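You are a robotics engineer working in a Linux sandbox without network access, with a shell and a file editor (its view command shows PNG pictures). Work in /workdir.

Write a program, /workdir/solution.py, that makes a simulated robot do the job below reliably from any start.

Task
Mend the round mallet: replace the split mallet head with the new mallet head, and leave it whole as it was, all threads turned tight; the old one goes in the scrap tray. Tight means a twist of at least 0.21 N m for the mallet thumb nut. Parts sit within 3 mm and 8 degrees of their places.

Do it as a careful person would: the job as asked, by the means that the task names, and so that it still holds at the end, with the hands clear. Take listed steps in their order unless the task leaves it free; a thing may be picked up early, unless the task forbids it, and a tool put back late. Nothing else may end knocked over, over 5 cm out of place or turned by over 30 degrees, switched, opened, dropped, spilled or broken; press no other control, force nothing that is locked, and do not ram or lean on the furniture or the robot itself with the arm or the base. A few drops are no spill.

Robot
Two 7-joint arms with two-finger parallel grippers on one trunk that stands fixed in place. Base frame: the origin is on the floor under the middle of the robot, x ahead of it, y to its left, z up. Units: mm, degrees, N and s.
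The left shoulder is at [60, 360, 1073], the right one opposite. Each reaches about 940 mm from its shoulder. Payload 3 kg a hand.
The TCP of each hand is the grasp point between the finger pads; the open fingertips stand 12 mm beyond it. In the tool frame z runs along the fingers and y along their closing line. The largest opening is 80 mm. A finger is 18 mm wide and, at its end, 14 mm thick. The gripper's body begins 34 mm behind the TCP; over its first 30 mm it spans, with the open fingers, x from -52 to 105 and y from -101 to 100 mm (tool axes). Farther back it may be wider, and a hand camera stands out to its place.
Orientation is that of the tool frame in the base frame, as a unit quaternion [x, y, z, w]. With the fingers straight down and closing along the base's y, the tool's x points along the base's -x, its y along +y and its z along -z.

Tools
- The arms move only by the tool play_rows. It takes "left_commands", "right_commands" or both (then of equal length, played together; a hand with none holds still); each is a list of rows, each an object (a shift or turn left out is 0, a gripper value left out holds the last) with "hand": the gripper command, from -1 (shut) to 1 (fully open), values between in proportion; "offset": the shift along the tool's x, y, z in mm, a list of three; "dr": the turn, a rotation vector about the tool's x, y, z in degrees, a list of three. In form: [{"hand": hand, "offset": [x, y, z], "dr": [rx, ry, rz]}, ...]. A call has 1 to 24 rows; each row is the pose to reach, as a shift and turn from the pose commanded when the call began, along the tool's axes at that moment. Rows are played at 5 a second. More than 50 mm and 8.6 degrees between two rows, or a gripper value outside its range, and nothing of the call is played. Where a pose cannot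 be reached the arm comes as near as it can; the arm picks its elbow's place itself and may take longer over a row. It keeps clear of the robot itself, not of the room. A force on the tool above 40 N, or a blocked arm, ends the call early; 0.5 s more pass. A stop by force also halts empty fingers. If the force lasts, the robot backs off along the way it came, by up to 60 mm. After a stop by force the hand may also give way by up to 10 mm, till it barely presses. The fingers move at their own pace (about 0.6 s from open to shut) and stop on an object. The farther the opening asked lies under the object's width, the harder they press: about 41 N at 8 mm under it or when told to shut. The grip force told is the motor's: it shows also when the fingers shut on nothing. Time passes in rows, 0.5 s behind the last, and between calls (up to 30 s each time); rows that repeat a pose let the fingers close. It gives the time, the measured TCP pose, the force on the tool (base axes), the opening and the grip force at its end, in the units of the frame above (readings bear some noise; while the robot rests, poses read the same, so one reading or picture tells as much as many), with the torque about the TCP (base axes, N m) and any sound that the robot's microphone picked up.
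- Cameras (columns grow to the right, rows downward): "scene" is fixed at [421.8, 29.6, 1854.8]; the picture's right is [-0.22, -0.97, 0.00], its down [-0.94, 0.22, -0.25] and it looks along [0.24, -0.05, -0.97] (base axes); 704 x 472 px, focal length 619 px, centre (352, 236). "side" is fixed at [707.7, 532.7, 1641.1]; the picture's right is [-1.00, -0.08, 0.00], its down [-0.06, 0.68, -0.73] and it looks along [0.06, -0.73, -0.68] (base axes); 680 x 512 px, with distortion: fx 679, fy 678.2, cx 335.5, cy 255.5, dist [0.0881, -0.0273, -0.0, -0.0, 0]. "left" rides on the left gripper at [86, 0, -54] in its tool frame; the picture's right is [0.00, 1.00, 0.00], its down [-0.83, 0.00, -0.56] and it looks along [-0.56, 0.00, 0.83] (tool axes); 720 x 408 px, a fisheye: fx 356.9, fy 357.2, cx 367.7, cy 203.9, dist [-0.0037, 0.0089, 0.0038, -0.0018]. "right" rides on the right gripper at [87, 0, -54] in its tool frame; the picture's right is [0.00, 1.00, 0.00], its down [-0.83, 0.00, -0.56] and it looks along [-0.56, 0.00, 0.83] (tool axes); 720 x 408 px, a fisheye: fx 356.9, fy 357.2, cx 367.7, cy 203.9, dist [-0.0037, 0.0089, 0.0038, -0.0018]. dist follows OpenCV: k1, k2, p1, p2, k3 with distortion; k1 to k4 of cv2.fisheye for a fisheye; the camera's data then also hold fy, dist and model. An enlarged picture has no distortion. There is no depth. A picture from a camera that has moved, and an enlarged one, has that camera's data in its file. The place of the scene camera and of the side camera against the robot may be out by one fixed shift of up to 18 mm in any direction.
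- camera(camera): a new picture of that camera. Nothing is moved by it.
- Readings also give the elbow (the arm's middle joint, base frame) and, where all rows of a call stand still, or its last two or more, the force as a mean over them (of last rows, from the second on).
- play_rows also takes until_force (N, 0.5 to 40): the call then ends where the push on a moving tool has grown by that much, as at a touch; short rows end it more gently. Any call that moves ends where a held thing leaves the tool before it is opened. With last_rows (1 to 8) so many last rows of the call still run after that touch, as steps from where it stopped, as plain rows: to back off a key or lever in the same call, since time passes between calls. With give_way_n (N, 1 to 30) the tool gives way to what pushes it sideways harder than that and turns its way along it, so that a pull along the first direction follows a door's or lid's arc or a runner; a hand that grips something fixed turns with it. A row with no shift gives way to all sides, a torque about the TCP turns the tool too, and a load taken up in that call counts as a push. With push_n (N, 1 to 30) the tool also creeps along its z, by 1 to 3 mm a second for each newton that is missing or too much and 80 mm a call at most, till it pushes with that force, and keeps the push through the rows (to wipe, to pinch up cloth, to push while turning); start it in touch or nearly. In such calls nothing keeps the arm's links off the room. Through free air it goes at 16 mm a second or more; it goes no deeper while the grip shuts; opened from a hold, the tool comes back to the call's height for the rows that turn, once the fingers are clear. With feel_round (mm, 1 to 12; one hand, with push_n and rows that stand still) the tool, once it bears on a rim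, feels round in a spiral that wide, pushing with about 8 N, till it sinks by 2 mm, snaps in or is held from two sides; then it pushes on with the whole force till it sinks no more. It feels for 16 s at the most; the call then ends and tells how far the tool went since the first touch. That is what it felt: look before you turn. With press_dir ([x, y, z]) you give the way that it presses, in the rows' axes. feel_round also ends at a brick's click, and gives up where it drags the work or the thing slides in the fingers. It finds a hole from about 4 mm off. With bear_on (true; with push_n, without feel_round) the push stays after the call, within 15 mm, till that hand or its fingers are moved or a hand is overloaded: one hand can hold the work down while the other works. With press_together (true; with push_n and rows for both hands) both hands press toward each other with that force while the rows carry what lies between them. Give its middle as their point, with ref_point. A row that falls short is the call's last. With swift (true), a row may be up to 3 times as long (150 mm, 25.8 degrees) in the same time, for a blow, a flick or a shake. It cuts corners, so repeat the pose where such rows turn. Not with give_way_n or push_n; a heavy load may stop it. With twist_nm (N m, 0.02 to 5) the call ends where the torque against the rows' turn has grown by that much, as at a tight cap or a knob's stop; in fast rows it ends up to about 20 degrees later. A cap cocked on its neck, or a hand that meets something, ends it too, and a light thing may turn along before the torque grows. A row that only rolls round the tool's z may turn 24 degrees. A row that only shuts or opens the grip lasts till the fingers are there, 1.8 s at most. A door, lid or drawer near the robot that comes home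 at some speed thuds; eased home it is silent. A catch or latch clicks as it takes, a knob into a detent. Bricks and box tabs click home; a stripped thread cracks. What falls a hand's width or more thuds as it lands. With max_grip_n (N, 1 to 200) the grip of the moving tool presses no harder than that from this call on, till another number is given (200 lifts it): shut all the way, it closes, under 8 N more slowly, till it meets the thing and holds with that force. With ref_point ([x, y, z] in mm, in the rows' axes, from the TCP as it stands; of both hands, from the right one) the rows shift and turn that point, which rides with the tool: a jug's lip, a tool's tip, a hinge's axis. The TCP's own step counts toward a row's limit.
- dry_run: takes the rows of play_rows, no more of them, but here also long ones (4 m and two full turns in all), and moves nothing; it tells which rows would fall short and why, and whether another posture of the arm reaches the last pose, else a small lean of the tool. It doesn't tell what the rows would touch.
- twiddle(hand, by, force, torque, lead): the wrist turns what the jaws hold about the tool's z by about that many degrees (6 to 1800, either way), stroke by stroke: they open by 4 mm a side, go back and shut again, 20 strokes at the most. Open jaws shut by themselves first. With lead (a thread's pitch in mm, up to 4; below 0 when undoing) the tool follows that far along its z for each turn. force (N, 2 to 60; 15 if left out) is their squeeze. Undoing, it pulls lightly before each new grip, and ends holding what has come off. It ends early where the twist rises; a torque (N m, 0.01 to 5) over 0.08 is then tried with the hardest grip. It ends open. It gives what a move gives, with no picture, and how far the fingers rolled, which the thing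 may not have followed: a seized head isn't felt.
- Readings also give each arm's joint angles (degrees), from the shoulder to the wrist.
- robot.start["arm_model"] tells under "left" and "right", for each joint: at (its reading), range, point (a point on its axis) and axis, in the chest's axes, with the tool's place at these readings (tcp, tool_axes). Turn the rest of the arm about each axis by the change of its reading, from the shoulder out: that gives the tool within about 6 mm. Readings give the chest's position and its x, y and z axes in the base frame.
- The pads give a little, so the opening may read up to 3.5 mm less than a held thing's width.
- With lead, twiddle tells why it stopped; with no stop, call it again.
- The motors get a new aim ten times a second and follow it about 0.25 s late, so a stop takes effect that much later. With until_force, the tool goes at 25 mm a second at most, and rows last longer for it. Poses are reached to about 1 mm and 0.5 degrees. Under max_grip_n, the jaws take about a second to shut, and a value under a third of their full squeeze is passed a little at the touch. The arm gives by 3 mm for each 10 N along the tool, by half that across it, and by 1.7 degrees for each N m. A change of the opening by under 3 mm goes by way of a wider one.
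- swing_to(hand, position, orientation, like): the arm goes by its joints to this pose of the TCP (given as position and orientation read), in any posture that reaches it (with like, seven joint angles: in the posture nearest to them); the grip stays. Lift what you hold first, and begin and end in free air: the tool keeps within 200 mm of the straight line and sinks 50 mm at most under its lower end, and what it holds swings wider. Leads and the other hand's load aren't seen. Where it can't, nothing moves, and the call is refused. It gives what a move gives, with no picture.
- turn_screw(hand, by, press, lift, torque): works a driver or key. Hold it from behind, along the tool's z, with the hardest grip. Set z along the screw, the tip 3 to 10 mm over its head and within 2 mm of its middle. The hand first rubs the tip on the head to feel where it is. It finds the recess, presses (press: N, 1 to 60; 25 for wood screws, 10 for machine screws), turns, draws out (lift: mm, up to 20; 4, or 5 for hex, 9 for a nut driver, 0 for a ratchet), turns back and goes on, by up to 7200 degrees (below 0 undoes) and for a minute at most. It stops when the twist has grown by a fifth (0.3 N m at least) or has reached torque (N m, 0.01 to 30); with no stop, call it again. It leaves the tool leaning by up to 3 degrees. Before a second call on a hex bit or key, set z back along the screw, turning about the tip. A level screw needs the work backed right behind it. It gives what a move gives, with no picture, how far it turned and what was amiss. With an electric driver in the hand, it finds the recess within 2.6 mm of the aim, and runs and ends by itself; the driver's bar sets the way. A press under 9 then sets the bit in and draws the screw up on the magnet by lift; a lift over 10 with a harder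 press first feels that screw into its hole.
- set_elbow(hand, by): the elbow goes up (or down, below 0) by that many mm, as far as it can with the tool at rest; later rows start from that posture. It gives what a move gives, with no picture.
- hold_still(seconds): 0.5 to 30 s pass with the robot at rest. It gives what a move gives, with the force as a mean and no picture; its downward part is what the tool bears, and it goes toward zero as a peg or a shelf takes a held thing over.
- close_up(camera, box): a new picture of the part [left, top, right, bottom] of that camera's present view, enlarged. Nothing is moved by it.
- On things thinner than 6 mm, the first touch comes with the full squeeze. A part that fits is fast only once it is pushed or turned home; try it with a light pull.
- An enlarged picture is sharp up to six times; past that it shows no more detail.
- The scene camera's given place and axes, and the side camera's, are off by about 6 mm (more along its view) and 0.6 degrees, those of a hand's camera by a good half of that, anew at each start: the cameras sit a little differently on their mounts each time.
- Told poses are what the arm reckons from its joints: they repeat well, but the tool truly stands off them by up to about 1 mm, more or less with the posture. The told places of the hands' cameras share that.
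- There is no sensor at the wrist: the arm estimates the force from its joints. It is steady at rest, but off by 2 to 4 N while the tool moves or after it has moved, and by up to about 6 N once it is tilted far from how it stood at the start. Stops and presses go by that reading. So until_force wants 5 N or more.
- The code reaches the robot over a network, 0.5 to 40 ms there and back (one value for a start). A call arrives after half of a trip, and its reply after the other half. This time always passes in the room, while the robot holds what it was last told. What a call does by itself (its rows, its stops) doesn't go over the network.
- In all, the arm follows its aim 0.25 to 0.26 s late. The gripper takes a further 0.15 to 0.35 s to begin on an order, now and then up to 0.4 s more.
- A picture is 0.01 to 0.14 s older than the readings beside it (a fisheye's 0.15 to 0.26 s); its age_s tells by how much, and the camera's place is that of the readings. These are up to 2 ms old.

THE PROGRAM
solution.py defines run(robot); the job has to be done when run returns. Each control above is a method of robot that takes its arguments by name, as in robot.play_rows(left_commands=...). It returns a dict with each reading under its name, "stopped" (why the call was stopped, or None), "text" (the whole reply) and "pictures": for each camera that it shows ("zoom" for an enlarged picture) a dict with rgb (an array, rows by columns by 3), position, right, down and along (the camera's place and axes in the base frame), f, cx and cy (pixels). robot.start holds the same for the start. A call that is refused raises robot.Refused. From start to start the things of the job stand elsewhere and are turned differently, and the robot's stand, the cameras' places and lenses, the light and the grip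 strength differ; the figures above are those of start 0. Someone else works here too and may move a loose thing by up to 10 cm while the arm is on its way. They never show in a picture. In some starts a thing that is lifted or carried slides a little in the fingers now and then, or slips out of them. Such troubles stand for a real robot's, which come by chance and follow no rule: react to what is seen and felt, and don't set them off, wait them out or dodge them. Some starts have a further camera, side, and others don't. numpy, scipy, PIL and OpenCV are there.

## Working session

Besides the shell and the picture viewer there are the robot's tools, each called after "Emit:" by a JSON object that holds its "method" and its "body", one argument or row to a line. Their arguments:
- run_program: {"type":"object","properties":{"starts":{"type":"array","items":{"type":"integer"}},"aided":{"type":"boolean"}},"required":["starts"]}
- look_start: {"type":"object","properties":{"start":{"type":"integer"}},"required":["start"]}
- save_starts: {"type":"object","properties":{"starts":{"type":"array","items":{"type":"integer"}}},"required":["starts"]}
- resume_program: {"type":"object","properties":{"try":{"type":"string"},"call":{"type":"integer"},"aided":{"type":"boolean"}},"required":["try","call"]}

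Start 0 reads:
time_s: 0.0
left_position: [558.0, 219.2, 1327.7]
left_orientation: [0.0, 1.0, 0.0, 0.0]
left_force: [0.0, 0.0, 0.0]
left_torque: [0.0, 0.0, 0.0]
left_gripper_width: 80.1
left_finger_force: 0.0
left_joint angles: [8.8, -3.5, 6.6, 84.4, 0.4, 99.0, 15.5]
left_elbow: [121.0, 341.0, 1393.2]
right_position: [580.6, -292.5, 1313.2]
right_orientation: [0.0, 1.0, 0.0, 0.0]
right_force: [0.0, 0.0, 0.0]
right_torque: [0.0, 0.0, 0.0]
right_gripper_width: 80.1
right_finger_force: 0.0
right_joint angles: [4.4, -3.1, 2.9, 86.3, 0.2, 96.8, 7.3]
right_elbow: [125.0, -351.1, 1393.0]
chest position: [0.0, 0.0, 1072.9]
chest axes: [[1.0, 0.0, 0.0], [0.0, 1.0, 0.0], [0.0, 0.0, 1.0]]
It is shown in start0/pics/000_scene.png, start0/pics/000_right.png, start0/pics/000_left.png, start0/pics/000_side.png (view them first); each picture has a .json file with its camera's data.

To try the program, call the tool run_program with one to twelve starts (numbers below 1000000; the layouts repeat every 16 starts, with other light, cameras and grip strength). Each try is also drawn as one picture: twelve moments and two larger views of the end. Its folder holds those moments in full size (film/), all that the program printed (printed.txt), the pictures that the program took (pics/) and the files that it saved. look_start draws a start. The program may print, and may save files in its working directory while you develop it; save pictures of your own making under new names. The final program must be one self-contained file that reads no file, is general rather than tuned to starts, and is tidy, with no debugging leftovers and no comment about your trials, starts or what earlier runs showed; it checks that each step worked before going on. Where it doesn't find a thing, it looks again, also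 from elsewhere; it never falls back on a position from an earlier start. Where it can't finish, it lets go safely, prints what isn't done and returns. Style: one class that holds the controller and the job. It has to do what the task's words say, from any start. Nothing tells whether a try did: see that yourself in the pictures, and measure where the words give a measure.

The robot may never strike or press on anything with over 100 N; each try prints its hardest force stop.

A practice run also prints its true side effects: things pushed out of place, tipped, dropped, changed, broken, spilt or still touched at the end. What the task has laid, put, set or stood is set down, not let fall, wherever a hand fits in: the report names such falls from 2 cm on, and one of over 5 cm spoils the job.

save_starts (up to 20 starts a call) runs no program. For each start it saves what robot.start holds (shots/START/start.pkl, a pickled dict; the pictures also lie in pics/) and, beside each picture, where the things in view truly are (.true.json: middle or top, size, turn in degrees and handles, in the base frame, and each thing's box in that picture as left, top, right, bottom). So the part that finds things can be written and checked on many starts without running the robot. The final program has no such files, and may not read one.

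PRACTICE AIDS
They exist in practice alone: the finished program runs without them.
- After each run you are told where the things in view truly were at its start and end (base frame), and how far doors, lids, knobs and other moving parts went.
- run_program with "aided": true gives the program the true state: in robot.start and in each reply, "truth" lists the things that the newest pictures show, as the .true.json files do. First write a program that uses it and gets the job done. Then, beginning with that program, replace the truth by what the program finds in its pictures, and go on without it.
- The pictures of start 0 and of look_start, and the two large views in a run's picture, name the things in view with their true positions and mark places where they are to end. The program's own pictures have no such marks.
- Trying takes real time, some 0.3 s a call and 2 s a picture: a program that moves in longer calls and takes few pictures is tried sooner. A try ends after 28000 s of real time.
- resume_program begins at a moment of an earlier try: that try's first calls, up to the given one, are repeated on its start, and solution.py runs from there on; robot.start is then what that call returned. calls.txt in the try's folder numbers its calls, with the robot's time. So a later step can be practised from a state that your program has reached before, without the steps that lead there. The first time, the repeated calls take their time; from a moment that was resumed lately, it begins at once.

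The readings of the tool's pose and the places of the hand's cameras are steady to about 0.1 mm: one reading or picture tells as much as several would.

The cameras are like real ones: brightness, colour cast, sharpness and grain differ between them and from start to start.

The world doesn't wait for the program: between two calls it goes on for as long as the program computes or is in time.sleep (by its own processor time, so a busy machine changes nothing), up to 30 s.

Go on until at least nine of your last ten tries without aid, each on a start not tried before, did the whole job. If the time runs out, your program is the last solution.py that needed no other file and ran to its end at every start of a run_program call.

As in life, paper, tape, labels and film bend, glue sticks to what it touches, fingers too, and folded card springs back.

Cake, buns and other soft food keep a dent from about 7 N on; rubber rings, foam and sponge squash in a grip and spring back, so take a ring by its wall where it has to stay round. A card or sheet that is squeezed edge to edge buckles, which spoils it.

```bash
cd /workdir; ls -laR . | head -50; for f in start0/pics/*.json; do echo $f; cat $f; echo; done; nproc; free -g; python3 -c "import cv2, scipy, numpy, sys; print(cv2.__version__, scipy.__version__, numpy.__version__, sys.version)"
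```

```text
.:
total 16
drwxr-xr-x  4 agent agent 4096 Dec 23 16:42 .
drwxr-xr-x 22 root  root  4096 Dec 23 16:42 ..
drwxr-xr-x  2 agent agent 4096 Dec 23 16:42 pics
drwxr-xr-x  3 agent agent 4096 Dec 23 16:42 start0

./pics:
total 8
drwxr-xr-x 2 agent agent 4096 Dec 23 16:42 .
drwxr-xr-x 4 agent agent 4096 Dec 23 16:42 ..

./start0:
total 12
drwxr-xr-x 3 agent agent 4096 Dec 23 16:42 .
drwxr-xr-x 4 agent agent 4096 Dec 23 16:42 ..
drwxr-xr-x 2 agent agent 4096 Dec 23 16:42 pics

./start0/pics:
total 1692
drwxr-xr-x 2 agent agent   4096 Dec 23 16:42 .
drwxr-xr-x 3 agent agent   4096 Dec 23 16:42 ..
-rw-r--r-- 1 agent agent    269 Jan  1  1970 000_left.json
-rw-r--r-- 1 agent agent 353839 Jan  1  1970 000_left.png
-rw-r--r-- 1 agent agent    271 Jan  1  1970 000_right.json
-rw-r--r-- 1 agent agent 359146 Jan  1  1970 000_right.png
-rw-r--r-- 1 agent agent    194 Jan  1  1970 000_scene.json
-rw-r--r-- 1 agent agent 460514 Jan  1  1970 000_scene.png
-rw-r--r-- 1 agent agent    270 Jan  1  1970 000_side.json
-rw-r--r-- 1 agent agent 525237 Jan  1  1970 000_side.png
start0/pics/000_left.json
{"position": [471.4, 218.7, 1382.0], "right": [-0.0018, 1.0, 0.0001], "down": [0.8275, 0.0015, 0.5616], "along": [0.5616, 0.001, -0.8275], "f": 356.9, "cx": 367.7, "cy": 203.9, "fy": 357.2, "dist": [-0.0037, 0.0089, 0.0038, -0.0018], "model": "fisheye", "age_s": 0.238}
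start0/pics/000_right.json
{"position": [494.7, -292.4, 1366.8], "right": [-0.0017, 1.0, 0.0004], "down": [0.8266, 0.0011, 0.5626], "along": [0.5626, 0.0013, -0.8266], "f": 356.9, "cx": 367.7, "cy": 203.9, "fy": 357.2, "dist": [-0.0037, 0.0089, 0.0038, -0.0018], "model": "fisheye", "age_s": 0.166}
start0/pics/000_scene.json
{"position": [421.8, 29.6, 1854.8], "right": [-0.2233, -0.9748, 0.0], "down": [-0.945, 0.2164, -0.2452], "along": [0.239, -0.0547, -0.9695], "f": 618.8, "cx": 352.0, "cy": 236.0, "age_s": 0.117}
start0/pics/000_side.json
{"position": [707.7, 532.7, 1641.1], "right": [-0.9967, -0.0814, 0.0], "down": [-0.0553, 0.6769, -0.734], "along": [0.0597, -0.7316, -0.6792], "f": 679.0, "cx": 335.5, "cy": 255.5, "fy": 678.2, "dist": [0.0881, -0.0273, -0.0, -0.0, 0], "model": "radial", "age_s": 0.092}
2
               total        used        free      shared  buff/cache   available
Mem:               3           0           3           0           0           3
Swap:              0           0           0
4.12.0 1.16.1 2.3.5 3.13.15 (main, Aug  5 2026, 12:25:43) [GCC 15.3.0]
```

View /workdir/start0/pics/000_scene.png

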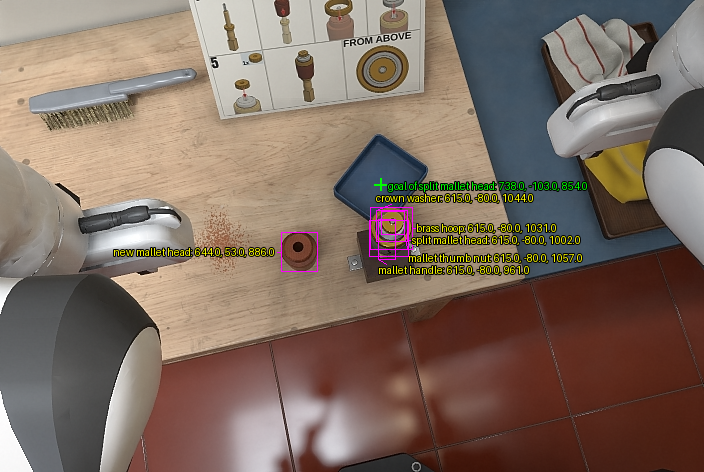

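View /workdir/start0/pics/000_right.png

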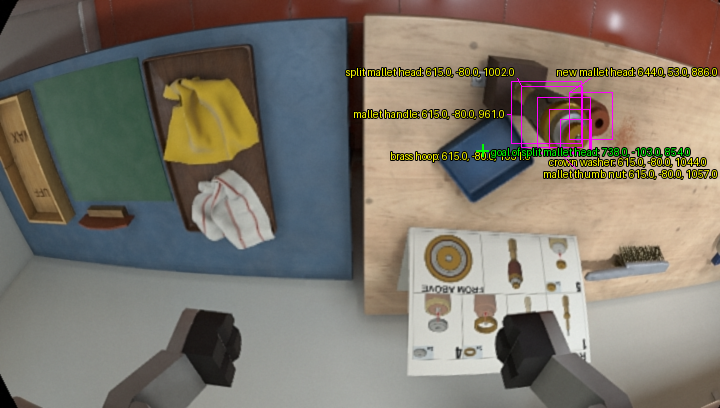

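View /workdir/start0/pics/000_left.png

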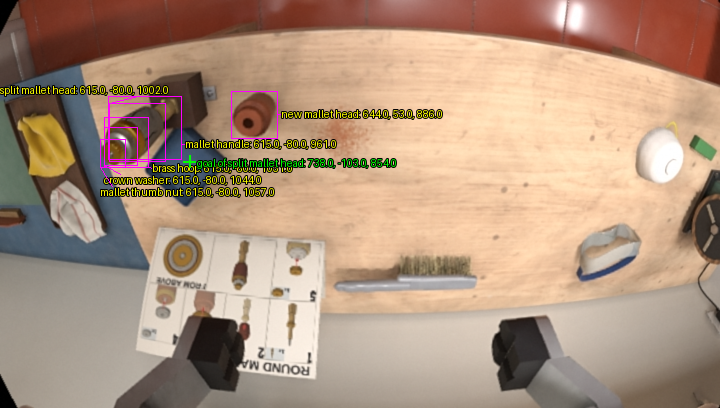

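View /workdir/start0/pics/000_side.png

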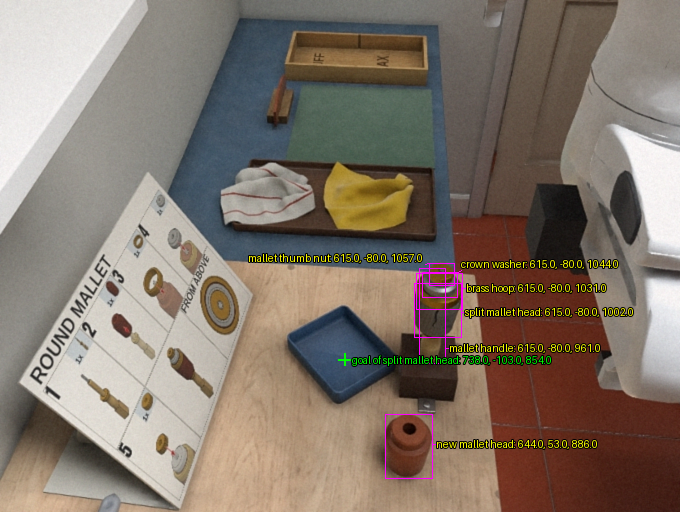

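Emit:
{"method": "save_starts", "body": {
  "starts": [0,1,2,3,4,5,6,7,8,9,10,11,12,13,14,15]
}}

```text
shots/0: start.pkl, pics/000_scene.true.json, pics/000_right.true.json, pics/000_left.true.json, pics/000_side.true.json
shots/1: start.pkl, pics/000_scene.true.json, pics/000_right.true.json, pics/000_left.true.json, pics/000_side.true.json
shots/2: start.pkl, pics/000_scene.true.json, pics/000_right.true.json, pics/000_left.true.json, pics/000_side.true.json
shots/3: start.pkl, pics/000_scene.true.json, pics/000_right.true.json, pics/000_left.true.json, pics/000_side.true.json
shots/4: start.pkl, pics/000_scene.true.json, pics/000_right.true.json, pics/000_left.true.json, pics/000_side.true.json
shots/5: start.pkl, pics/000_scene.true.json, pics/000_right.true.json, pics/000_left.true.json, pics/000_side.true.json
shots/6: start.pkl, pics/000_scene.true.json, pics/000_right.true.json, pics/000_left.true.json, pics/000_side.true.json
shots/7: start.pkl, pics/000_scene.true.json, pics/000_right.true.json, pics/000_left.true.json, pics/000_side.true.json
shots/8: start.pkl, pics/000_scene.true.json, pics/000_right.true.json, pics/000_left.true.json, pics/000_side.true.json
shots/9: start.pkl, pics/000_scene.true.json, pics/000_right.true.json, pics/000_left.true.json, pics/000_side.true.json
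shots/10: start.pkl, pics/000_scene.true.json, pics/000_right.true.json, pics/000_left.true.json, pics/000_side.true.json
shots/11: start.pkl, pics/000_scene.true.json, pics/000_right.true.json, pics/000_left.true.json, pics/000_side.true.json
shots/12: start.pkl, pics/000_scene.true.json, pics/000_right.true.json, pics/000_left.true.json, pics/000_side.true.json
shots/13: start.pkl, pics/000_scene.true.json, pics/000_right.true.json, pics/000_left.true.json, pics/000_side.true.json
shots/14: start.pkl, pics/000_scene.true.json, pics/000_right.true.json, pics/000_left.true.json, pics/000_side.true.json
shots/15: start.pkl, pics/000_scene.true.json, pics/000_right.true.json, pics/000_left.true.json, pics/000_side.true.json
```

```bash
cd /workdir; ls shots/0 shots/0/pics; cat shots/0/pics/000_scene.true.json; echo; python3 -c "
import pickle
d=pickle.load(open('shots/0/start.pkl','rb'))
for k,v in d.items():
    if k=='pictures':
        for c,p in v.items(): print(c,{a:(b if a!='rgb' else b.shape) for a,b in p.items()})
    else: print(k,repr(v))
"
```

```text
shots/0:
pics
start.pkl

shots/0/pics:
000_left.json
000_left.png
000_left.true.json
000_right.json
000_right.png
000_right.true.json
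000_scene.json
000_scene.png
000_scene.true.json
000_side.json
000_side.png
000_side.true.json
{"time_s": 0.0, "things": [{"name": "new mallet head", "centre": [644.0, 53.0, 886.0], "size": [57.0, 57.0, 72.0], "yaw": 139.0, "tilt": 0, "foot_top_z": [850.0, 922.0], "box": [281, 232, 317, 271]}, {"name": "brass hoop", "centre": [615.0, -80.0, 1031.0], "size": [57.0, 57.0, 14.0], "yaw": -90.0, "tilt": 0, "foot_top_z": [1024.0, 1037.0], "box": [370, 207, 412, 249]}, {"name": "crown washer", "centre": [615.0, -80.0, 1044.0], "size": [42.0, 42.0, 12.0], "yaw": -90.0, "tilt": 0, "foot_top_z": [1038.0, 1050.0], "box": [376, 210, 407, 241]}, {"name": "mallet thumb nut", "centre": [615.0, -80.0, 1057.0], "size": [30.0, 30.0, 14.0], "yaw": -90.0, "tilt": 0, "foot_top_z": [1050.0, 1064.0], "box": [381, 211, 404, 234]}, {"name": "split mallet head", "centre": [615.0, -80.0, 1002.0], "size": [57.0, 57.0, 72.0], "yaw": -90.0, "tilt": 0, "foot_top_z": [966.0, 1038.0], "box": [369, 220, 408, 256]}, {"name": "mallet scrap", "top": [738.0, -103.0, 854.0], "size": [104.0, 124.0], "yaw": -140.0}, {"name": "mallet handle", "centre": [615.0, -80.0, 961.0], "size": [36.0, 36.0, 207.0], "yaw": -90.0, "tilt": 0, "foot_top_z": [858.0, 1065.0], "box": [378, 219, 395, 259]}]}
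stopped None
text 'time_s: 0.0\nleft_position: [558.0, 219.2, 1327.7]\nleft_orientation: [0.0, 1.0, 0.0, 0.0]\nleft_force: [0.0, 0.0, 0.0]\nleft_torque: [0.0, 0.0, 0.0]\nleft_gripper_width: 80.1\nleft_finger_force: 0.0\nleft_joint angles: [8.8, -3.5, 6.6, 84.4, 0.4, 99.0, 15.5]\nleft_elbow: [121.0, 341.0, 1393.2]\nright_position: [580.6, -292.5, 1313.2]\nright_orientation: [0.0, 1.0, 0.0, 0.0]\nright_force: [0.0, 0.0, 0.0]\nright_torque: [0.0, 0.0, 0.0]\nright_gripper_width: 80.1\nright_finger_force: 0.0\nright_joint angles: [4.4, -3.1, 2.9, 86.3, 0.2, 96.8, 7.3]\nright_elbow: [125.0, -351.1, 1393.0]\nchest position: [0.0, 0.0, 1072.9]\nchest axes: [[1.0, 0.0, 0.0], [0.0, 1.0, 0.0], [0.0, 0.0, 1.0]]'
time_s 0.0
left_position [558.0, 219.2, 1327.7]
left_orientation [0.0, 1.0, 0.0, 0.0]
left_force [0.0, 0.0, 0.0]
left_torque [0.0, 0.0, 0.0]
left_gripper_width 80.1
left_finger_force 0.0
left_joint angles [8.8, -3.5, 6.6, 84.4, 0.4, 99.0, 15.5]
left_elbow [121.0, 341.0, 1393.2]
right_position [580.6, -292.5, 1313.2]
right_orientation [0.0, 1.0, 0.0, 0.0]
right_force [0.0, 0.0, 0.0]
right_torque [0.0, 0.0, 0.0]
right_gripper_width 80.1
right_finger_force 0.0
right_joint angles [4.4, -3.1, 2.9, 86.3, 0.2, 96.8, 7.3]
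right_elbow [125.0, -351.1, 1393.0]
chest position [0.0, 0.0, 1072.9]
chest axes [[1.0, 0.0, 0.0], [0.0, 1.0, 0.0], [0.0, 0.0, 1.0]]
scene {'position': array([ 421.8,   29.6, 1854.8]), 'right': array([-0.2233, -0.9748,  0.    ]), 'down': array([-0.945 ,  0.2164, -0.2452]), 'along': array([ 0.239 , -0.0547, -0.9695]), 'f': 618.8, 'cx': 352.0, 'cy': 236.0, 'age_s': 0.117, 'rgb': (472, 704, 3)}
right {'position': array([ 494.7, -292.4, 1366.8]), 'right': array([-1.7e-03,  1.0e+00,  4.0e-04]), 'down': array([0.8266, 0.0011, 0.5626]), 'along': array([ 0.5626,  0.0013, -0.8266]), 'f': 356.9, 'cx': 367.7, 'cy': 203.9, 'fy': 357.2, 'dist': array([-0.0037,  0.0089,  0.0038, -0.0018]), 'model': 'fisheye', 'age_s': 0.166, 'rgb': (408, 720, 3)}
left {'position': array([ 471.4,  218.7, 1382. ]), 'right': array([-1.8e-03,  1.0e+00,  1.0e-04]), 'down': array([0.8275, 0.0015, 0.5616]), 'along': array([ 0.5616,  0.001 , -0.8275]), 'f': 356.9, 'cx': 367.7, 'cy': 203.9, 'fy': 357.2, 'dist': array([-0.0037,  0.0089,  0.0038, -0.0018]), 'model': 'fisheye', 'age_s': 0.238, 'rgb': (408, 720, 3)}
side {'position': array([ 707.7,  532.7, 1641.1]), 'right': array([-0.9967, -0.0814,  0.    ]), 'down': array([-0.0553,  0.6769, -0.734 ]), 'along': array([ 0.0597, -0.7316, -0.6792]), 'f': 679.0, 'cx': 335.5, 'cy': 255.5, 'fy': 678.2, 'dist': array([ 0.0881, -0.0273, -0.    , -0.    ,  0.    ]), 'model': 'radial', 'age_s': 0.092, 'rgb': (512, 680, 3)}
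arm_model {'left': {'at': [8.83, -3.45, 6.59, 84.45, 0.4, 99.02, 15.48], 'range': [[-164.0, 164.0], [-99.0, 99.0], [-164.0, 164.0], [6.0, 174.0], [-164.0, 164.0], [-33.0, 179.0], [-209.0, 119.0]], 'point': [[60.0, 360.0, 0.0], [60.0, 360.0, 0.0], [41.2, 362.9, 315.4], [120.6, 341.0, 320.4], [473.6, 242.7, 461.8], [473.6, 242.7, 461.8], [558.3, 219.2, 354.7]], 'axis': [[0.0, 0.0, -1.0], [0.1536, 0.9881, 0.0], [0.0595, -0.0092, -0.9982], [0.2658, 0.964, 0.0069], [-0.9519, 0.2636, -0.1561], [0.2668, 0.9637, 0.0], [0.0007, -0.0002, 1.0]], 'slides': [False, False, False, False, False, False, False], 'tcp': [558.2, 219.2, 254.7], 'tool_axes': [[-1.0, -0.0001, 0.0007], [-0.0001, 1.0, 0.0002], [-0.0007, 0.0002, -1.0]]}, 'right': {'at': [4.37, -3.11, 2.88, 86.31, 0.18, 96.76, 7.28], 'range': [[-164.0, 164.0], [-99.0, 99.0], [-164.0, 164.0], [6.0, 174.0], [-164.0, 164.0], [-33.0, 179.0], [-209.0, 119.0]], 'point': [[60.0, -360.0, 0.0], [60.0, -360.0, 0.0], [42.9, -361.3, 315.5], [124.6, -350.9, 320.0], [493.2, -303.6, 447.3], [493.2, -303.6, 447.3], [580.5, -292.4, 340.4]], 'axis': [[0.0, 0.0, 1.0], [-0.0763, 0.9971, 0.0], [-0.0541, -0.0041, 0.9985], [-0.1262, 0.992, -0.0027], [0.985, 0.1257, 0.1183], [-0.1266, 0.992, 0.0004], [0.0005, 0.0005, -1.0]], 'slides': [False, False, False, False, False, False, False], 'tcp': [580.6, -292.4, 240.4], 'tool_axes': [[-1.0, 0.0001, -0.0005], [0.0001, 1.0, 0.0005], [0.0005, 0.0005, -1.0]]}}
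```

```bash
cd /workdir; python3 -c "
import json,glob,pickle
for s in range(16):
    seen={}
    for f in glob.glob(f'shots/{s}/pics/*.true.json'):
        t=json.load(open(f))
        for o in (t if isinstance(t,list) else t.get('things',t)):
            seen[o['name']]=o
    print(s)
    for k,o in seen.items(): print('   ',{a:b for a,b in o.items() if a!='box'})
" | head -150
```

```text
0
    {'name': 'new mallet head', 'centre': [644.0, 53.0, 886.0], 'size': [57.0, 57.0, 72.0], 'yaw': 139.0, 'tilt': 0, 'foot_top_z': [850.0, 922.0]}
    {'name': 'brass hoop', 'centre': [615.0, -80.0, 1031.0], 'size': [57.0, 57.0, 14.0], 'yaw': -90.0, 'tilt': 0, 'foot_top_z': [1024.0, 1037.0]}
    {'name': 'crown washer', 'centre': [615.0, -80.0, 1044.0], 'size': [42.0, 42.0, 12.0], 'yaw': -90.0, 'tilt': 0, 'foot_top_z': [1038.0, 1050.0]}
    {'name': 'mallet thumb nut', 'centre': [615.0, -80.0, 1057.0], 'size': [30.0, 30.0, 14.0], 'yaw': -90.0, 'tilt': 0, 'foot_top_z': [1050.0, 1064.0]}
    {'name': 'split mallet head', 'centre': [615.0, -80.0, 1002.0], 'size': [57.0, 57.0, 72.0], 'yaw': -90.0, 'tilt': 0, 'foot_top_z': [966.0, 1038.0]}
    {'name': 'mallet scrap', 'top': [738.0, -103.0, 854.0], 'size': [104.0, 124.0], 'yaw': -140.0}
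    {'name': 'mallet handle', 'centre': [615.0, -80.0, 961.0], 'size': [36.0, 36.0, 207.0], 'yaw': -90.0, 'tilt': 0, 'foot_top_z': [858.0, 1065.0]}
1
    {'name': 'new mallet head', 'centre': [732.0, 90.0, 886.0], 'size': [57.0, 57.0, 72.0], 'yaw': 161.0, 'tilt': 0, 'foot_top_z': [850.0, 922.0]}
    {'name': 'brass hoop', 'centre': [665.0, -80.0, 1031.0], 'size': [57.0, 57.0, 14.0], 'yaw': -90.0, 'tilt': 0, 'foot_top_z': [1024.0, 1037.0]}
    {'name': 'crown washer', 'centre': [665.0, -80.0, 1044.0], 'size': [42.0, 42.0, 12.0], 'yaw': -90.0, 'tilt': 0, 'foot_top_z': [1038.0, 1050.0]}
    {'name': 'mallet thumb nut', 'centre': [665.0, -80.0, 1057.0], 'size': [30.0, 30.0, 14.0], 'yaw': -90.0, 'tilt': 0, 'foot_top_z': [1050.0, 1064.0]}
    {'name': 'split mallet head', 'centre': [665.0, -80.0, 1002.0], 'size': [57.0, 57.0, 72.0], 'yaw': -90.0, 'tilt': 0, 'foot_top_z': [966.0, 1038.0]}
    {'name': 'mallet scrap', 'top': [867.0, -65.0, 854.0], 'size': [104.0, 124.0], 'yaw': 91.0}
    {'name': 'mallet handle', 'centre': [665.0, -80.0, 961.0], 'size': [36.0, 36.0, 207.0], 'yaw': -90.0, 'tilt': 0, 'foot_top_z': [858.0, 1065.0]}
2
    {'name': 'new mallet head', 'centre': [745.0, 4.0, 886.0], 'size': [57.0, 57.0, 72.0], 'yaw': -178.0, 'tilt': 0, 'foot_top_z': [850.0, 922.0]}
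    {'name': 'brass hoop', 'centre': [615.0, -130.0, 1031.0], 'size': [57.0, 57.0, 14.0], 'yaw': -90.0, 'tilt': 0, 'foot_top_z': [1024.0, 1037.0]}
    {'name': 'crown washer', 'centre': [615.0, -130.0, 1044.0], 'size': [42.0, 42.0, 12.0], 'yaw': -90.0, 'tilt': 0, 'foot_top_z': [1038.0, 1050.0]}
    {'name': 'mallet thumb nut', 'centre': [615.0, -130.0, 1057.0], 'size': [30.0, 30.0, 14.0], 'yaw': -90.0, 'tilt': 0, 'foot_top_z': [1050.0, 1064.0]}
    {'name': 'split mallet head', 'centre': [615.0, -130.0, 1002.0], 'size': [57.0, 57.0, 72.0], 'yaw': -90.0, 'tilt': 0, 'foot_top_z': [966.0, 1038.0]}
    {'name': 'mallet scrap', 'top': [830.0, -253.0, 854.0], 'size': [104.0, 124.0], 'yaw': -90.0}
    {'name': 'mallet handle', 'centre': [615.0, -130.0, 961.0], 'size': [36.0, 36.0, 207.0], 'yaw': -90.0, 'tilt': 0, 'foot_top_z': [858.0, 1065.0]}
3
    {'name': 'new mallet head', 'centre': [663.0, 101.0, 886.0], 'size': [57.0, 57.0, 72.0], 'yaw': -48.0, 'tilt': 0, 'foot_top_z': [850.0, 922.0]}
    {'name': 'brass hoop', 'centre': [565.0, -30.0, 1031.0], 'size': [57.0, 57.0, 14.0], 'yaw': -90.0, 'tilt': 0, 'foot_top_z': [1024.0, 1037.0]}
    {'name': 'crown washer', 'centre': [565.0, -30.0, 1044.0], 'size': [42.0, 42.0, 12.0], 'yaw': -90.0, 'tilt': 0, 'foot_top_z': [1038.0, 1050.0]}
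    {'name': 'mallet thumb nut', 'centre': [565.0, -30.0, 1057.0], 'size': [30.0, 30.0, 14.0], 'yaw': -90.0, 'tilt': 0, 'foot_top_z': [1050.0, 1064.0]}
    {'name': 'split mallet head', 'centre': [565.0, -30.0, 1002.0], 'size': [57.0, 57.0, 72.0], 'yaw': -90.0, 'tilt': 0, 'foot_top_z': [966.0, 1038.0]}
    {'name': 'mallet scrap', 'top': [718.0, -74.0, 854.0], 'size': [104.0, 124.0], 'yaw': 173.0}
    {'name': 'mallet handle', 'centre': [565.0, -30.0, 961.0], 'size': [36.0, 36.0, 207.0], 'yaw': -90.0, 'tilt': 0, 'foot_top_z': [858.0, 1065.0]}
    {'name': 'large carving blank', 'centre': [980.0, 170.0, 1470.0], 'size': [90.0, 60.0, 120.0], 'yaw': 111.0, 'tilt': 0, 'foot_top_z': [1410.0, 1530.0]}
4
    {'name': 'new mallet head', 'centre': [556.0, -28.0, 886.0], 'size': [57.0, 57.0, 72.0], 'yaw': 84.0, 'tilt': 0, 'foot_top_z': [850.0, 922.0]}
    {'name': 'brass hoop', 'centre': [565.0, -130.0, 1031.0], 'size': [57.0, 57.0, 14.0], 'yaw': -90.0, 'tilt': 0, 'foot_top_z': [1024.0, 1037.0]}
    {'name': 'crown washer', 'centre': [565.0, -130.0, 1044.0], 'size': [42.0, 42.0, 12.0], 'yaw': -90.0, 'tilt': 0, 'foot_top_z': [1038.0, 1050.0]}
    {'name': 'mallet thumb nut', 'centre': [565.0, -130.0, 1057.0], 'size': [30.0, 30.0, 14.0], 'yaw': -90.0, 'tilt': 0, 'foot_top_z': [1050.0, 1064.0]}
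    {'name': 'split mallet head', 'centre': [565.0, -130.0, 1002.0], 'size': [57.0, 57.0, 72.0], 'yaw': -90.0, 'tilt': 0, 'foot_top_z': [966.0, 1038.0]}
    {'name': 'mallet scrap', 'top': [753.0, -128.0, 854.0], 'size': [104.0, 124.0], 'yaw': 140.0}
    {'name': 'mallet handle', 'centre': [565.0, -130.0, 961.0], 'size': [36.0, 36.0, 207.0], 'yaw': -90.0, 'tilt': 0, 'foot_top_z': [858.0, 1065.0]}
5
    {'name': 'new mallet head', 'centre': [579.0, 108.0, 886.0], 'size': [57.0, 57.0, 72.0], 'yaw': 167.0, 'tilt': 0, 'foot_top_z': [850.0, 922.0]}
    {'name': 'brass hoop', 'centre': [565.0, -30.0, 1031.0], 'size': [57.0, 57.0, 14.0], 'yaw': -90.0, 'tilt': 0, 'foot_top_z': [1024.0, 1037.0]}
    {'name': 'crown washer', 'centre': [565.0, -30.0, 1044.0], 'size': [42.0, 42.0, 12.0], 'yaw': -90.0, 'tilt': 0, 'foot_top_z': [1038.0, 1050.0]}
    {'name': 'mallet thumb nut', 'centre': [565.0, -30.0, 1057.0], 'size': [30.0, 30.0, 14.0], 'yaw': -90.0, 'tilt': 0, 'foot_top_z': [1050.0, 1064.0]}
    {'name': 'split mallet head', 'centre': [565.0, -30.0, 1002.0], 'size': [57.0, 57.0, 72.0], 'yaw': -90.0, 'tilt': 0, 'foot_top_z': [966.0, 1038.0]}
    {'name': 'mallet scrap', 'top': [693.0, -73.0, 854.0], 'size': [104.0, 124.0], 'yaw': 7.0}
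    {'name': 'mallet handle', 'centre': [565.0, -30.0, 961.0], 'size': [36.0, 36.0, 207.0], 'yaw': -90.0, 'tilt': 0, 'foot_top_z': [858.0, 1065.0]}
6
    {'name': 'new mallet head', 'centre': [786.0, 8.0, 886.0], 'size': [57.0, 57.0, 72.0], 'yaw': -168.0, 'tilt': 0, 'foot_top_z': [850.0, 922.0]}
    {'name': 'brass hoop', 'centre': [615.0, -130.0, 1031.0], 'size': [57.0, 57.0, 14.0], 'yaw': -90.0, 'tilt': 0, 'foot_top_z': [1024.0, 1037.0]}
    {'name': 'crown washer', 'centre': [615.0, -130.0, 1044.0], 'size': [42.0, 42.0, 12.0], 'yaw': -90.0, 'tilt': 0, 'foot_top_z': [1038.0, 1050.0]}
    {'name': 'mallet thumb nut', 'centre': [615.0, -130.0, 1057.0], 'size': [30.0, 30.0, 14.0], 'yaw': -90.0, 'tilt': 0, 'foot_top_z': [1050.0, 1064.0]}
    {'name': 'split mallet head', 'centre': [615.0, -130.0, 1002.0], 'size': [57.0, 57.0, 72.0], 'yaw': -90.0, 'tilt': 0, 'foot_top_z': [966.0, 1038.0]}
    {'name': 'mallet scrap', 'top': [830.0, -253.0, 854.0], 'size': [104.0, 124.0], 'yaw': -90.0}
    {'name': 'mallet handle', 'centre': [615.0, -130.0, 961.0], 'size': [36.0, 36.0, 207.0], 'yaw': -90.0, 'tilt': 0, 'foot_top_z': [858.0, 1065.0]}
7
    {'name': 'new mallet head', 'centre': [681.0, -131.0, 886.0], 'size': [57.0, 57.0, 72.0], 'yaw': 133.0, 'tilt': 0, 'foot_top_z': [850.0, 922.0]}
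    {'name': 'brass hoop', 'centre': [565.0, -30.0, 1031.0], 'size': [57.0, 57.0, 14.0], 'yaw': -90.0, 'tilt': 0, 'foot_top_z': [1024.0, 1037.0]}
    {'name': 'crown washer', 'centre': [565.0, -30.0, 1044.0], 'size': [42.0, 42.0, 12.0], 'yaw': -90.0, 'tilt': 0, 'foot_top_z': [1038.0, 1050.0]}
    {'name': 'mallet thumb nut', 'centre': [565.0, -30.0, 1057.0], 'size': [30.0, 30.0, 14.0], 'yaw': -90.0, 'tilt': 0, 'foot_top_z': [1050.0, 1064.0]}
    {'name': 'split mallet head', 'centre': [565.0, -30.0, 1002.0], 'size': [57.0, 57.0, 72.0], 'yaw': -90.0, 'tilt': 0, 'foot_top_z': [966.0, 1038.0]}
    {'name': 'mallet scrap', 'top': [789.0, 105.0, 854.0], 'size': [104.0, 124.0], 'yaw': 13.0}
    {'name': 'mallet handle', 'centre': [565.0, -30.0, 961.0], 'size': [36.0, 36.0, 207.0], 'yaw': -90.0, 'tilt': 0, 'foot_top_z': [858.0, 1065.0]}
8
    {'name': 'new mallet head', 'centre': [686.0, 48.0, 886.0], 'size': [57.0, 57.0, 72.0], 'yaw': -82.0, 'tilt': 0, 'foot_top_z': [850.0, 922.0]}
    {'name': 'brass hoop', 'centre': [615.0, -80.0, 1031.0], 'size': [57.0, 57.0, 14.0], 'yaw': -90.0, 'tilt': 0, 'foot_top_z': [1024.0, 1037.0]}
    {'name': 'crown washer', 'centre': [615.0, -80.0, 1044.0], 'size': [42.0, 42.0, 12.0], 'yaw': -90.0, 'tilt': 0, 'foot_top_z': [1038.0, 1050.0]}
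    {'name': 'mallet thumb nut', 'centre': [615.0, -80.0, 1057.0], 'size': [30.0, 30.0, 14.0], 'yaw': -90.0, 'tilt': 0, 'foot_top_z': [1050.0, 1064.0]}
    {'name': 'split mallet head', 'centre': [615.0, -80.0, 1002.0], 'size': [57.0, 57.0, 72.0], 'yaw': -90.0, 'tilt': 0, 'foot_top_z': [966.0, 1038.0]}
    {'name': 'mallet scrap', 'top': [826.0, -81.0, 854.0], 'size': [104.0, 124.0], 'yaw': 20.0}
    {'name': 'mallet handle', 'centre': [615.0, -80.0, 961.0], 'size': [36.0, 36.0, 207.0], 'yaw': -90.0, 'tilt': 0, 'foot_top_z': [858.0, 1065.0]}
9
    {'name': 'new mallet head', 'centre': [732.0, 135.0, 886.0], 'size': [57.0, 57.0, 72.0], 'yaw': 167.0, 'tilt': 0, 'foot_top_z': [850.0, 922.0]}
    {'name': 'brass hoop', 'centre': [565.0, -30.0, 1031.0], 'size': [57.0, 57.0, 14.0], 'yaw': -90.0, 'tilt': 0, 'foot_top_z': [1024.0, 1037.0]}
    {'name': 'crown washer', 'centre': [565.0, -30.0, 1044.0], 'size': [42.0, 42.0, 12.0], 'yaw': -90.0, 'tilt': 0, 'foot_top_z': [1038.0, 1050.0]}
    {'name': 'mallet thumb nut', 'centre': [565.0, -30.0, 1057.0], 'size': [30.0, 30.0, 14.0], 'yaw': -90.0, 'tilt': 0, 'foot_top_z': [1050.0, 1064.0]}
    {'name': 'split mallet head', 'centre': [565.0, -30.0, 1002.0], 'size': [57.0, 57.0, 72.0], 'yaw': -90.0, 'tilt': 0, 'foot_top_z': [966.0, 1038.0]}
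    {'name': 'mallet scrap', 'top': [694.0, -30.0, 854.0], 'size': [104.0, 124.0], 'yaw': -156.0}
    {'name': 'mallet handle', 'centre': [565.0, -30.0, 961.0], 'size': [36.0, 36.0, 207.0], 'yaw': -90.0, 'tilt': 0, 'foot_top_z': [858.0, 1065.0]}
10
    {'name': 'new mallet head', 'centre': [639.0, 42.0, 886.0], 'size': [57.0, 57.0, 72.0], 'yaw': 105.0, 'tilt': 0, 'foot_top_z': [850.0, 922.0]}
    {'name': 'brass hoop', 'centre': [565.0, 20.0, 1031.0], 'size': [57.0, 57.0, 14.0], 'yaw': -90.0, 'tilt': 0, 'foot_top_z': [1024.0, 1037.0]}
    {'name': 'crown washer', 'centre': [565.0, 20.0, 1044.0], 'size': [42.0, 42.0, 12.0], 'yaw': -90.0, 'tilt': 0, 'foot_top_z': [1038.0, 1050.0]}
    {'name': 'mallet thumb nut', 'centre': [565.0, 20.0, 1057.0], 'size': [30.0, 30.0, 14.0], 'yaw': -90.0, 'tilt': 0, 'foot_top_z': [1050.0, 1064.0]}
    {'name': 'split mallet head', 'centre': [565.0, 20.0, 1002.0], 'size': [57.0, 57.0, 72.0], 'yaw': -90.0, 'tilt': 0, 'foot_top_z': [966.0, 1038.0]}
    {'name': 'mallet scrap', 'top': [765.0, 72.0, 854.0], 'size': [104.0, 124.0], 'yaw': -8.0}
    {'name': 'mallet handle', 'centre': [565.0, 20.0, 961.0], 'size': [36.0, 36.0, 207.0], 'yaw': -90.0, 'tilt': 0, 'foot_top_z': [858.0, 1065.0]}
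    {'name': 'large carving blank', 'centre': [980.0, 220.0, 1470.0], 'size': [90.0, 60.0, 120.0], 'yaw': 111.0, 'tilt': 0, 'foot_top_z': [1410.0, 1530.0]}
    {'name': 'scrap tray', 'centre': [765.0, 72.0, 865.0], 'size': [110.0, 130.0, 30.0], 'yaw': -8.0, 'tilt': 0, 'foot_top_z': [850.0, 880.0]}
11
    {'name': 'new mallet head', 'centre': [738.0, 135.0, 886.0], 'size': [57.0, 57.0, 72.0], 'yaw': 121.0, 'tilt': 0, 'foot_top_z': [850.0, 922.0]}
    {'name': 'brass hoop', 'centre': [615.0, 20.0, 1031.0], 'size': [57.0, 57.0, 14.0], 'yaw': -90.0, 'tilt': 0, 'foot_top_z': [1024.0, 1037.0]}
    {'name': 'crown washer', 'centre': [615.0, 20.0, 1044.0], 'size': [42.0, 42.0, 12.0], 'yaw': -90.0, 'tilt': 0, 'foot_top_z': [1038.0, 1050.0]}
    {'name': 'mallet thumb nut', 'centre': [615.0, 20.0, 1057.0], 'size': [30.0, 30.0, 14.0], 'yaw': -90.0, 'tilt': 0, 'foot_top_z': [1050.0, 1064.0]}
    {'name': 'split mallet head', 'centre': [615.0, 20.0, 1002.0], 'size': [57.0, 57.0, 72.0], 'yaw': -90.0, 'tilt': 0, 'foot_top_z': [966.0, 1038.0]}
    {'name': 'mallet scrap', 'top': [763.0, -26.0, 854.0], 'size': [104.0, 124.0], 'yaw': 84.0}
    {'name': 'mallet handle', 'centre': [615.0, 20.0, 961.0], 'size': [36.0, 36.0, 207.0], 'yaw': -90.0, 'tilt': 0, 'foot_top_z': [858.0, 1065.0]}
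12
    {'name': 'new mallet head', 'centre': [795.0, 133.0, 886.0], 'size': [57.0, 57.0, 72.0], 'yaw': 76.0, 'tilt': 0, 'foot_top_z': [850.0, 922.0]}
    {'name': 'brass hoop', 'centre': [565.0, -30.0, 1031.0], 'size': [57.0, 57.0, 14.0], 'yaw': -90.0, 'tilt': 0, 'foot_top_z': [1024.0, 1037.0]}
    {'name': 'crown washer', 'centre': [565.0, -30.0, 1044.0], 'size': [42.0, 42.0, 12.0], 'yaw': -90.0, 'tilt': 0, 'foot_top_z': [1038.0, 1050.0]}
    {'name': 'mallet thumb nut', 'centre': [565.0, -30.0, 1057.0], 'size': [30.0, 30.0, 14.0], 'yaw': -90.0, 'tilt': 0, 'foot_top_z': [1050.0, 1064.0]}
    {'name': 'split mallet head', 'centre': [565.0, -30.0, 1002.0], 'size': [57.0, 57.0, 72.0], 'yaw': -90.0, 'tilt': 0, 'foot_top_z': [966.0, 1038.0]}
    {'name': 'mallet scrap', 'top': [753.0, -43.0, 854.0], 'size': [104.0, 124.0], 'yaw': -152.0}
    {'name': 'mallet handle', 'centre': [565.0, -30.0, 961.0], 'size': [36.0, 36.0, 207.0], 'yaw': -90.0, 'tilt': 0, 'foot_top_z': [858.0, 1065.0]}
13
    {'name': 'new mallet head', 'centre': [761.0, -72.0, 886.0], 'size': [57.0, 57.0, 72.0], 'yaw': 163.0, 'tilt': 0, 'foot_top_z': [850.0, 922.0]}
    {'name': 'brass hoop', 'centre': [615.0, -80.0, 1031.0], 'size': [57.0, 57.0, 14.0], 'yaw': -90.0, 'tilt': 0, 'foot_top_z': [1024.0, 1037.0]}
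    {'name': 'crown washer', 'centre': [615.0, -80.0, 1044.0], 'size': [42.0, 42.0, 12.0], 'yaw': -90.0, 'tilt': 0, 'foot_top_z': [1038.0, 1050.0]}
    {'name': 'mallet thumb nut', 'centre': [615.0, -80.0, 1057.0], 'size': [30.0, 30.0, 14.0], 'yaw': -90.0, 'tilt': 0, 'foot_top_z': [1050.0, 1064.0]}
    {'name': 'split mallet head', 'centre': [615.0, -80.0, 1002.0], 'size': [57.0, 57.0, 72.0], 'yaw': -90.0, 'tilt': 0, 'foot_top_z': [966.0, 1038.0]}
    {'name': 'mallet scrap', 'top': [830.0, -203.0, 854.0], 'size': [104.0, 124.0], 'yaw': -90.0}
    {'name': 'mallet handle', 'centre': [615.0, -80.0, 961.0], 'size': [36.0, 36.0, 207.0], 'yaw': -90.0, 'tilt': 0, 'foot_top_z': [858.0, 1065.0]}
14
    {'name': 'new mallet head', 'centre': [626.0, -2.0, 886.0], 'size': [57.0, 57.0, 72.0], 'yaw': 23.0, 'tilt': 0, 'foot_top_z': [850.0, 922.0]}
    {'name': 'brass hoop', 'centre': [615.0, 120.0, 1031.0], 'size': [57.0, 57.0, 14.0], 'yaw': -90.0, 'tilt': 0, 'foot_top_z': [1024.0, 1037.0]}
    {'name': 'crown washer', 'centre': [615.0, 120.0, 1044.0], 'size': [42.0, 42.0, 12.0], 'yaw': -90.0, 'tilt': 0, 'foot_top_z': [1038.0, 1050.0]}
    {'name': 'mallet thumb nut', 'centre': [615.0, 120.0, 1057.0], 'size': [30.0, 30.0, 14.0], 'yaw': -90.0, 'tilt': 0, 'foot_top_z': [1050.0, 1064.0]}
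    {'name': 'split mallet head', 'centre': [615.0, 120.0, 1002.0], 'size': [57.0, 57.0, 72.0], 'yaw': -90.0, 'tilt': 0, 'foot_top_z': [966.0, 1038.0]}
    {'name': 'mallet scrap', 'top': [830.0, -3.0, 854.0], 'size': [104.0, 124.0], 'yaw': -90.0}
    {'name': 'mallet handle', 'centre': [615.0, 120.0, 961.0], 'size': [36.0, 36.0, 207.0], 'yaw': -90.0, 'tilt': 0, 'foot_top_z': [858.0, 1065.0]}
15
    {'name': 'new mallet head', 'centre': [586.0, 76.0, 886.0], 'size': [57.0, 57.0, 72.0], 'yaw': 51.0, 'tilt': 0, 'foot_top_z': [850.0, 922.0]}
    {'name': 'brass hoop', 'centre': [565.0, -30.0, 1031.0], 'size': [57.0, 57.0, 14.0], 'yaw': -90.0, 'tilt': 0, 'foot_top_z': [1024.0, 1037.0]}
    {'name': 'crown washer', 'centre': [565.0, -30.0, 1044.0], 'size': [42.0, 42.0, 12.0], 'yaw': -90.0, 'tilt': 0, 'foot_top_z': [1038.0, 1050.0]}
    {'name': 'mallet thumb nut', 'centre': [565.0, -30.0, 1057.0], 'size': [30.0, 30.0, 14.0], 'yaw': -90.0, 'tilt': 0, 'foot_top_z': [1050.0, 1064.0]}
    {'name': 'split mallet head', 'centre': [565.0, -30.0, 1002.0], 'size': [57.0, 57.0, 72.0], 'yaw': -90.0, 'tilt': 0, 'foot_top_z': [966.0, 1038.0]}
    {'name': 'mallet scrap', 'top': [746.0, -21.0, 854.0], 'size': [104.0, 124.0], 'yaw': 78.0}
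    {'name': 'mallet handle', 'centre': [565.0, -30.0, 961.0], 'size': [36.0, 36.0, 207.0], 'yaw': -90.0, 'tilt': 0, 'foot_top_z': [858.0, 1065.0]}
```

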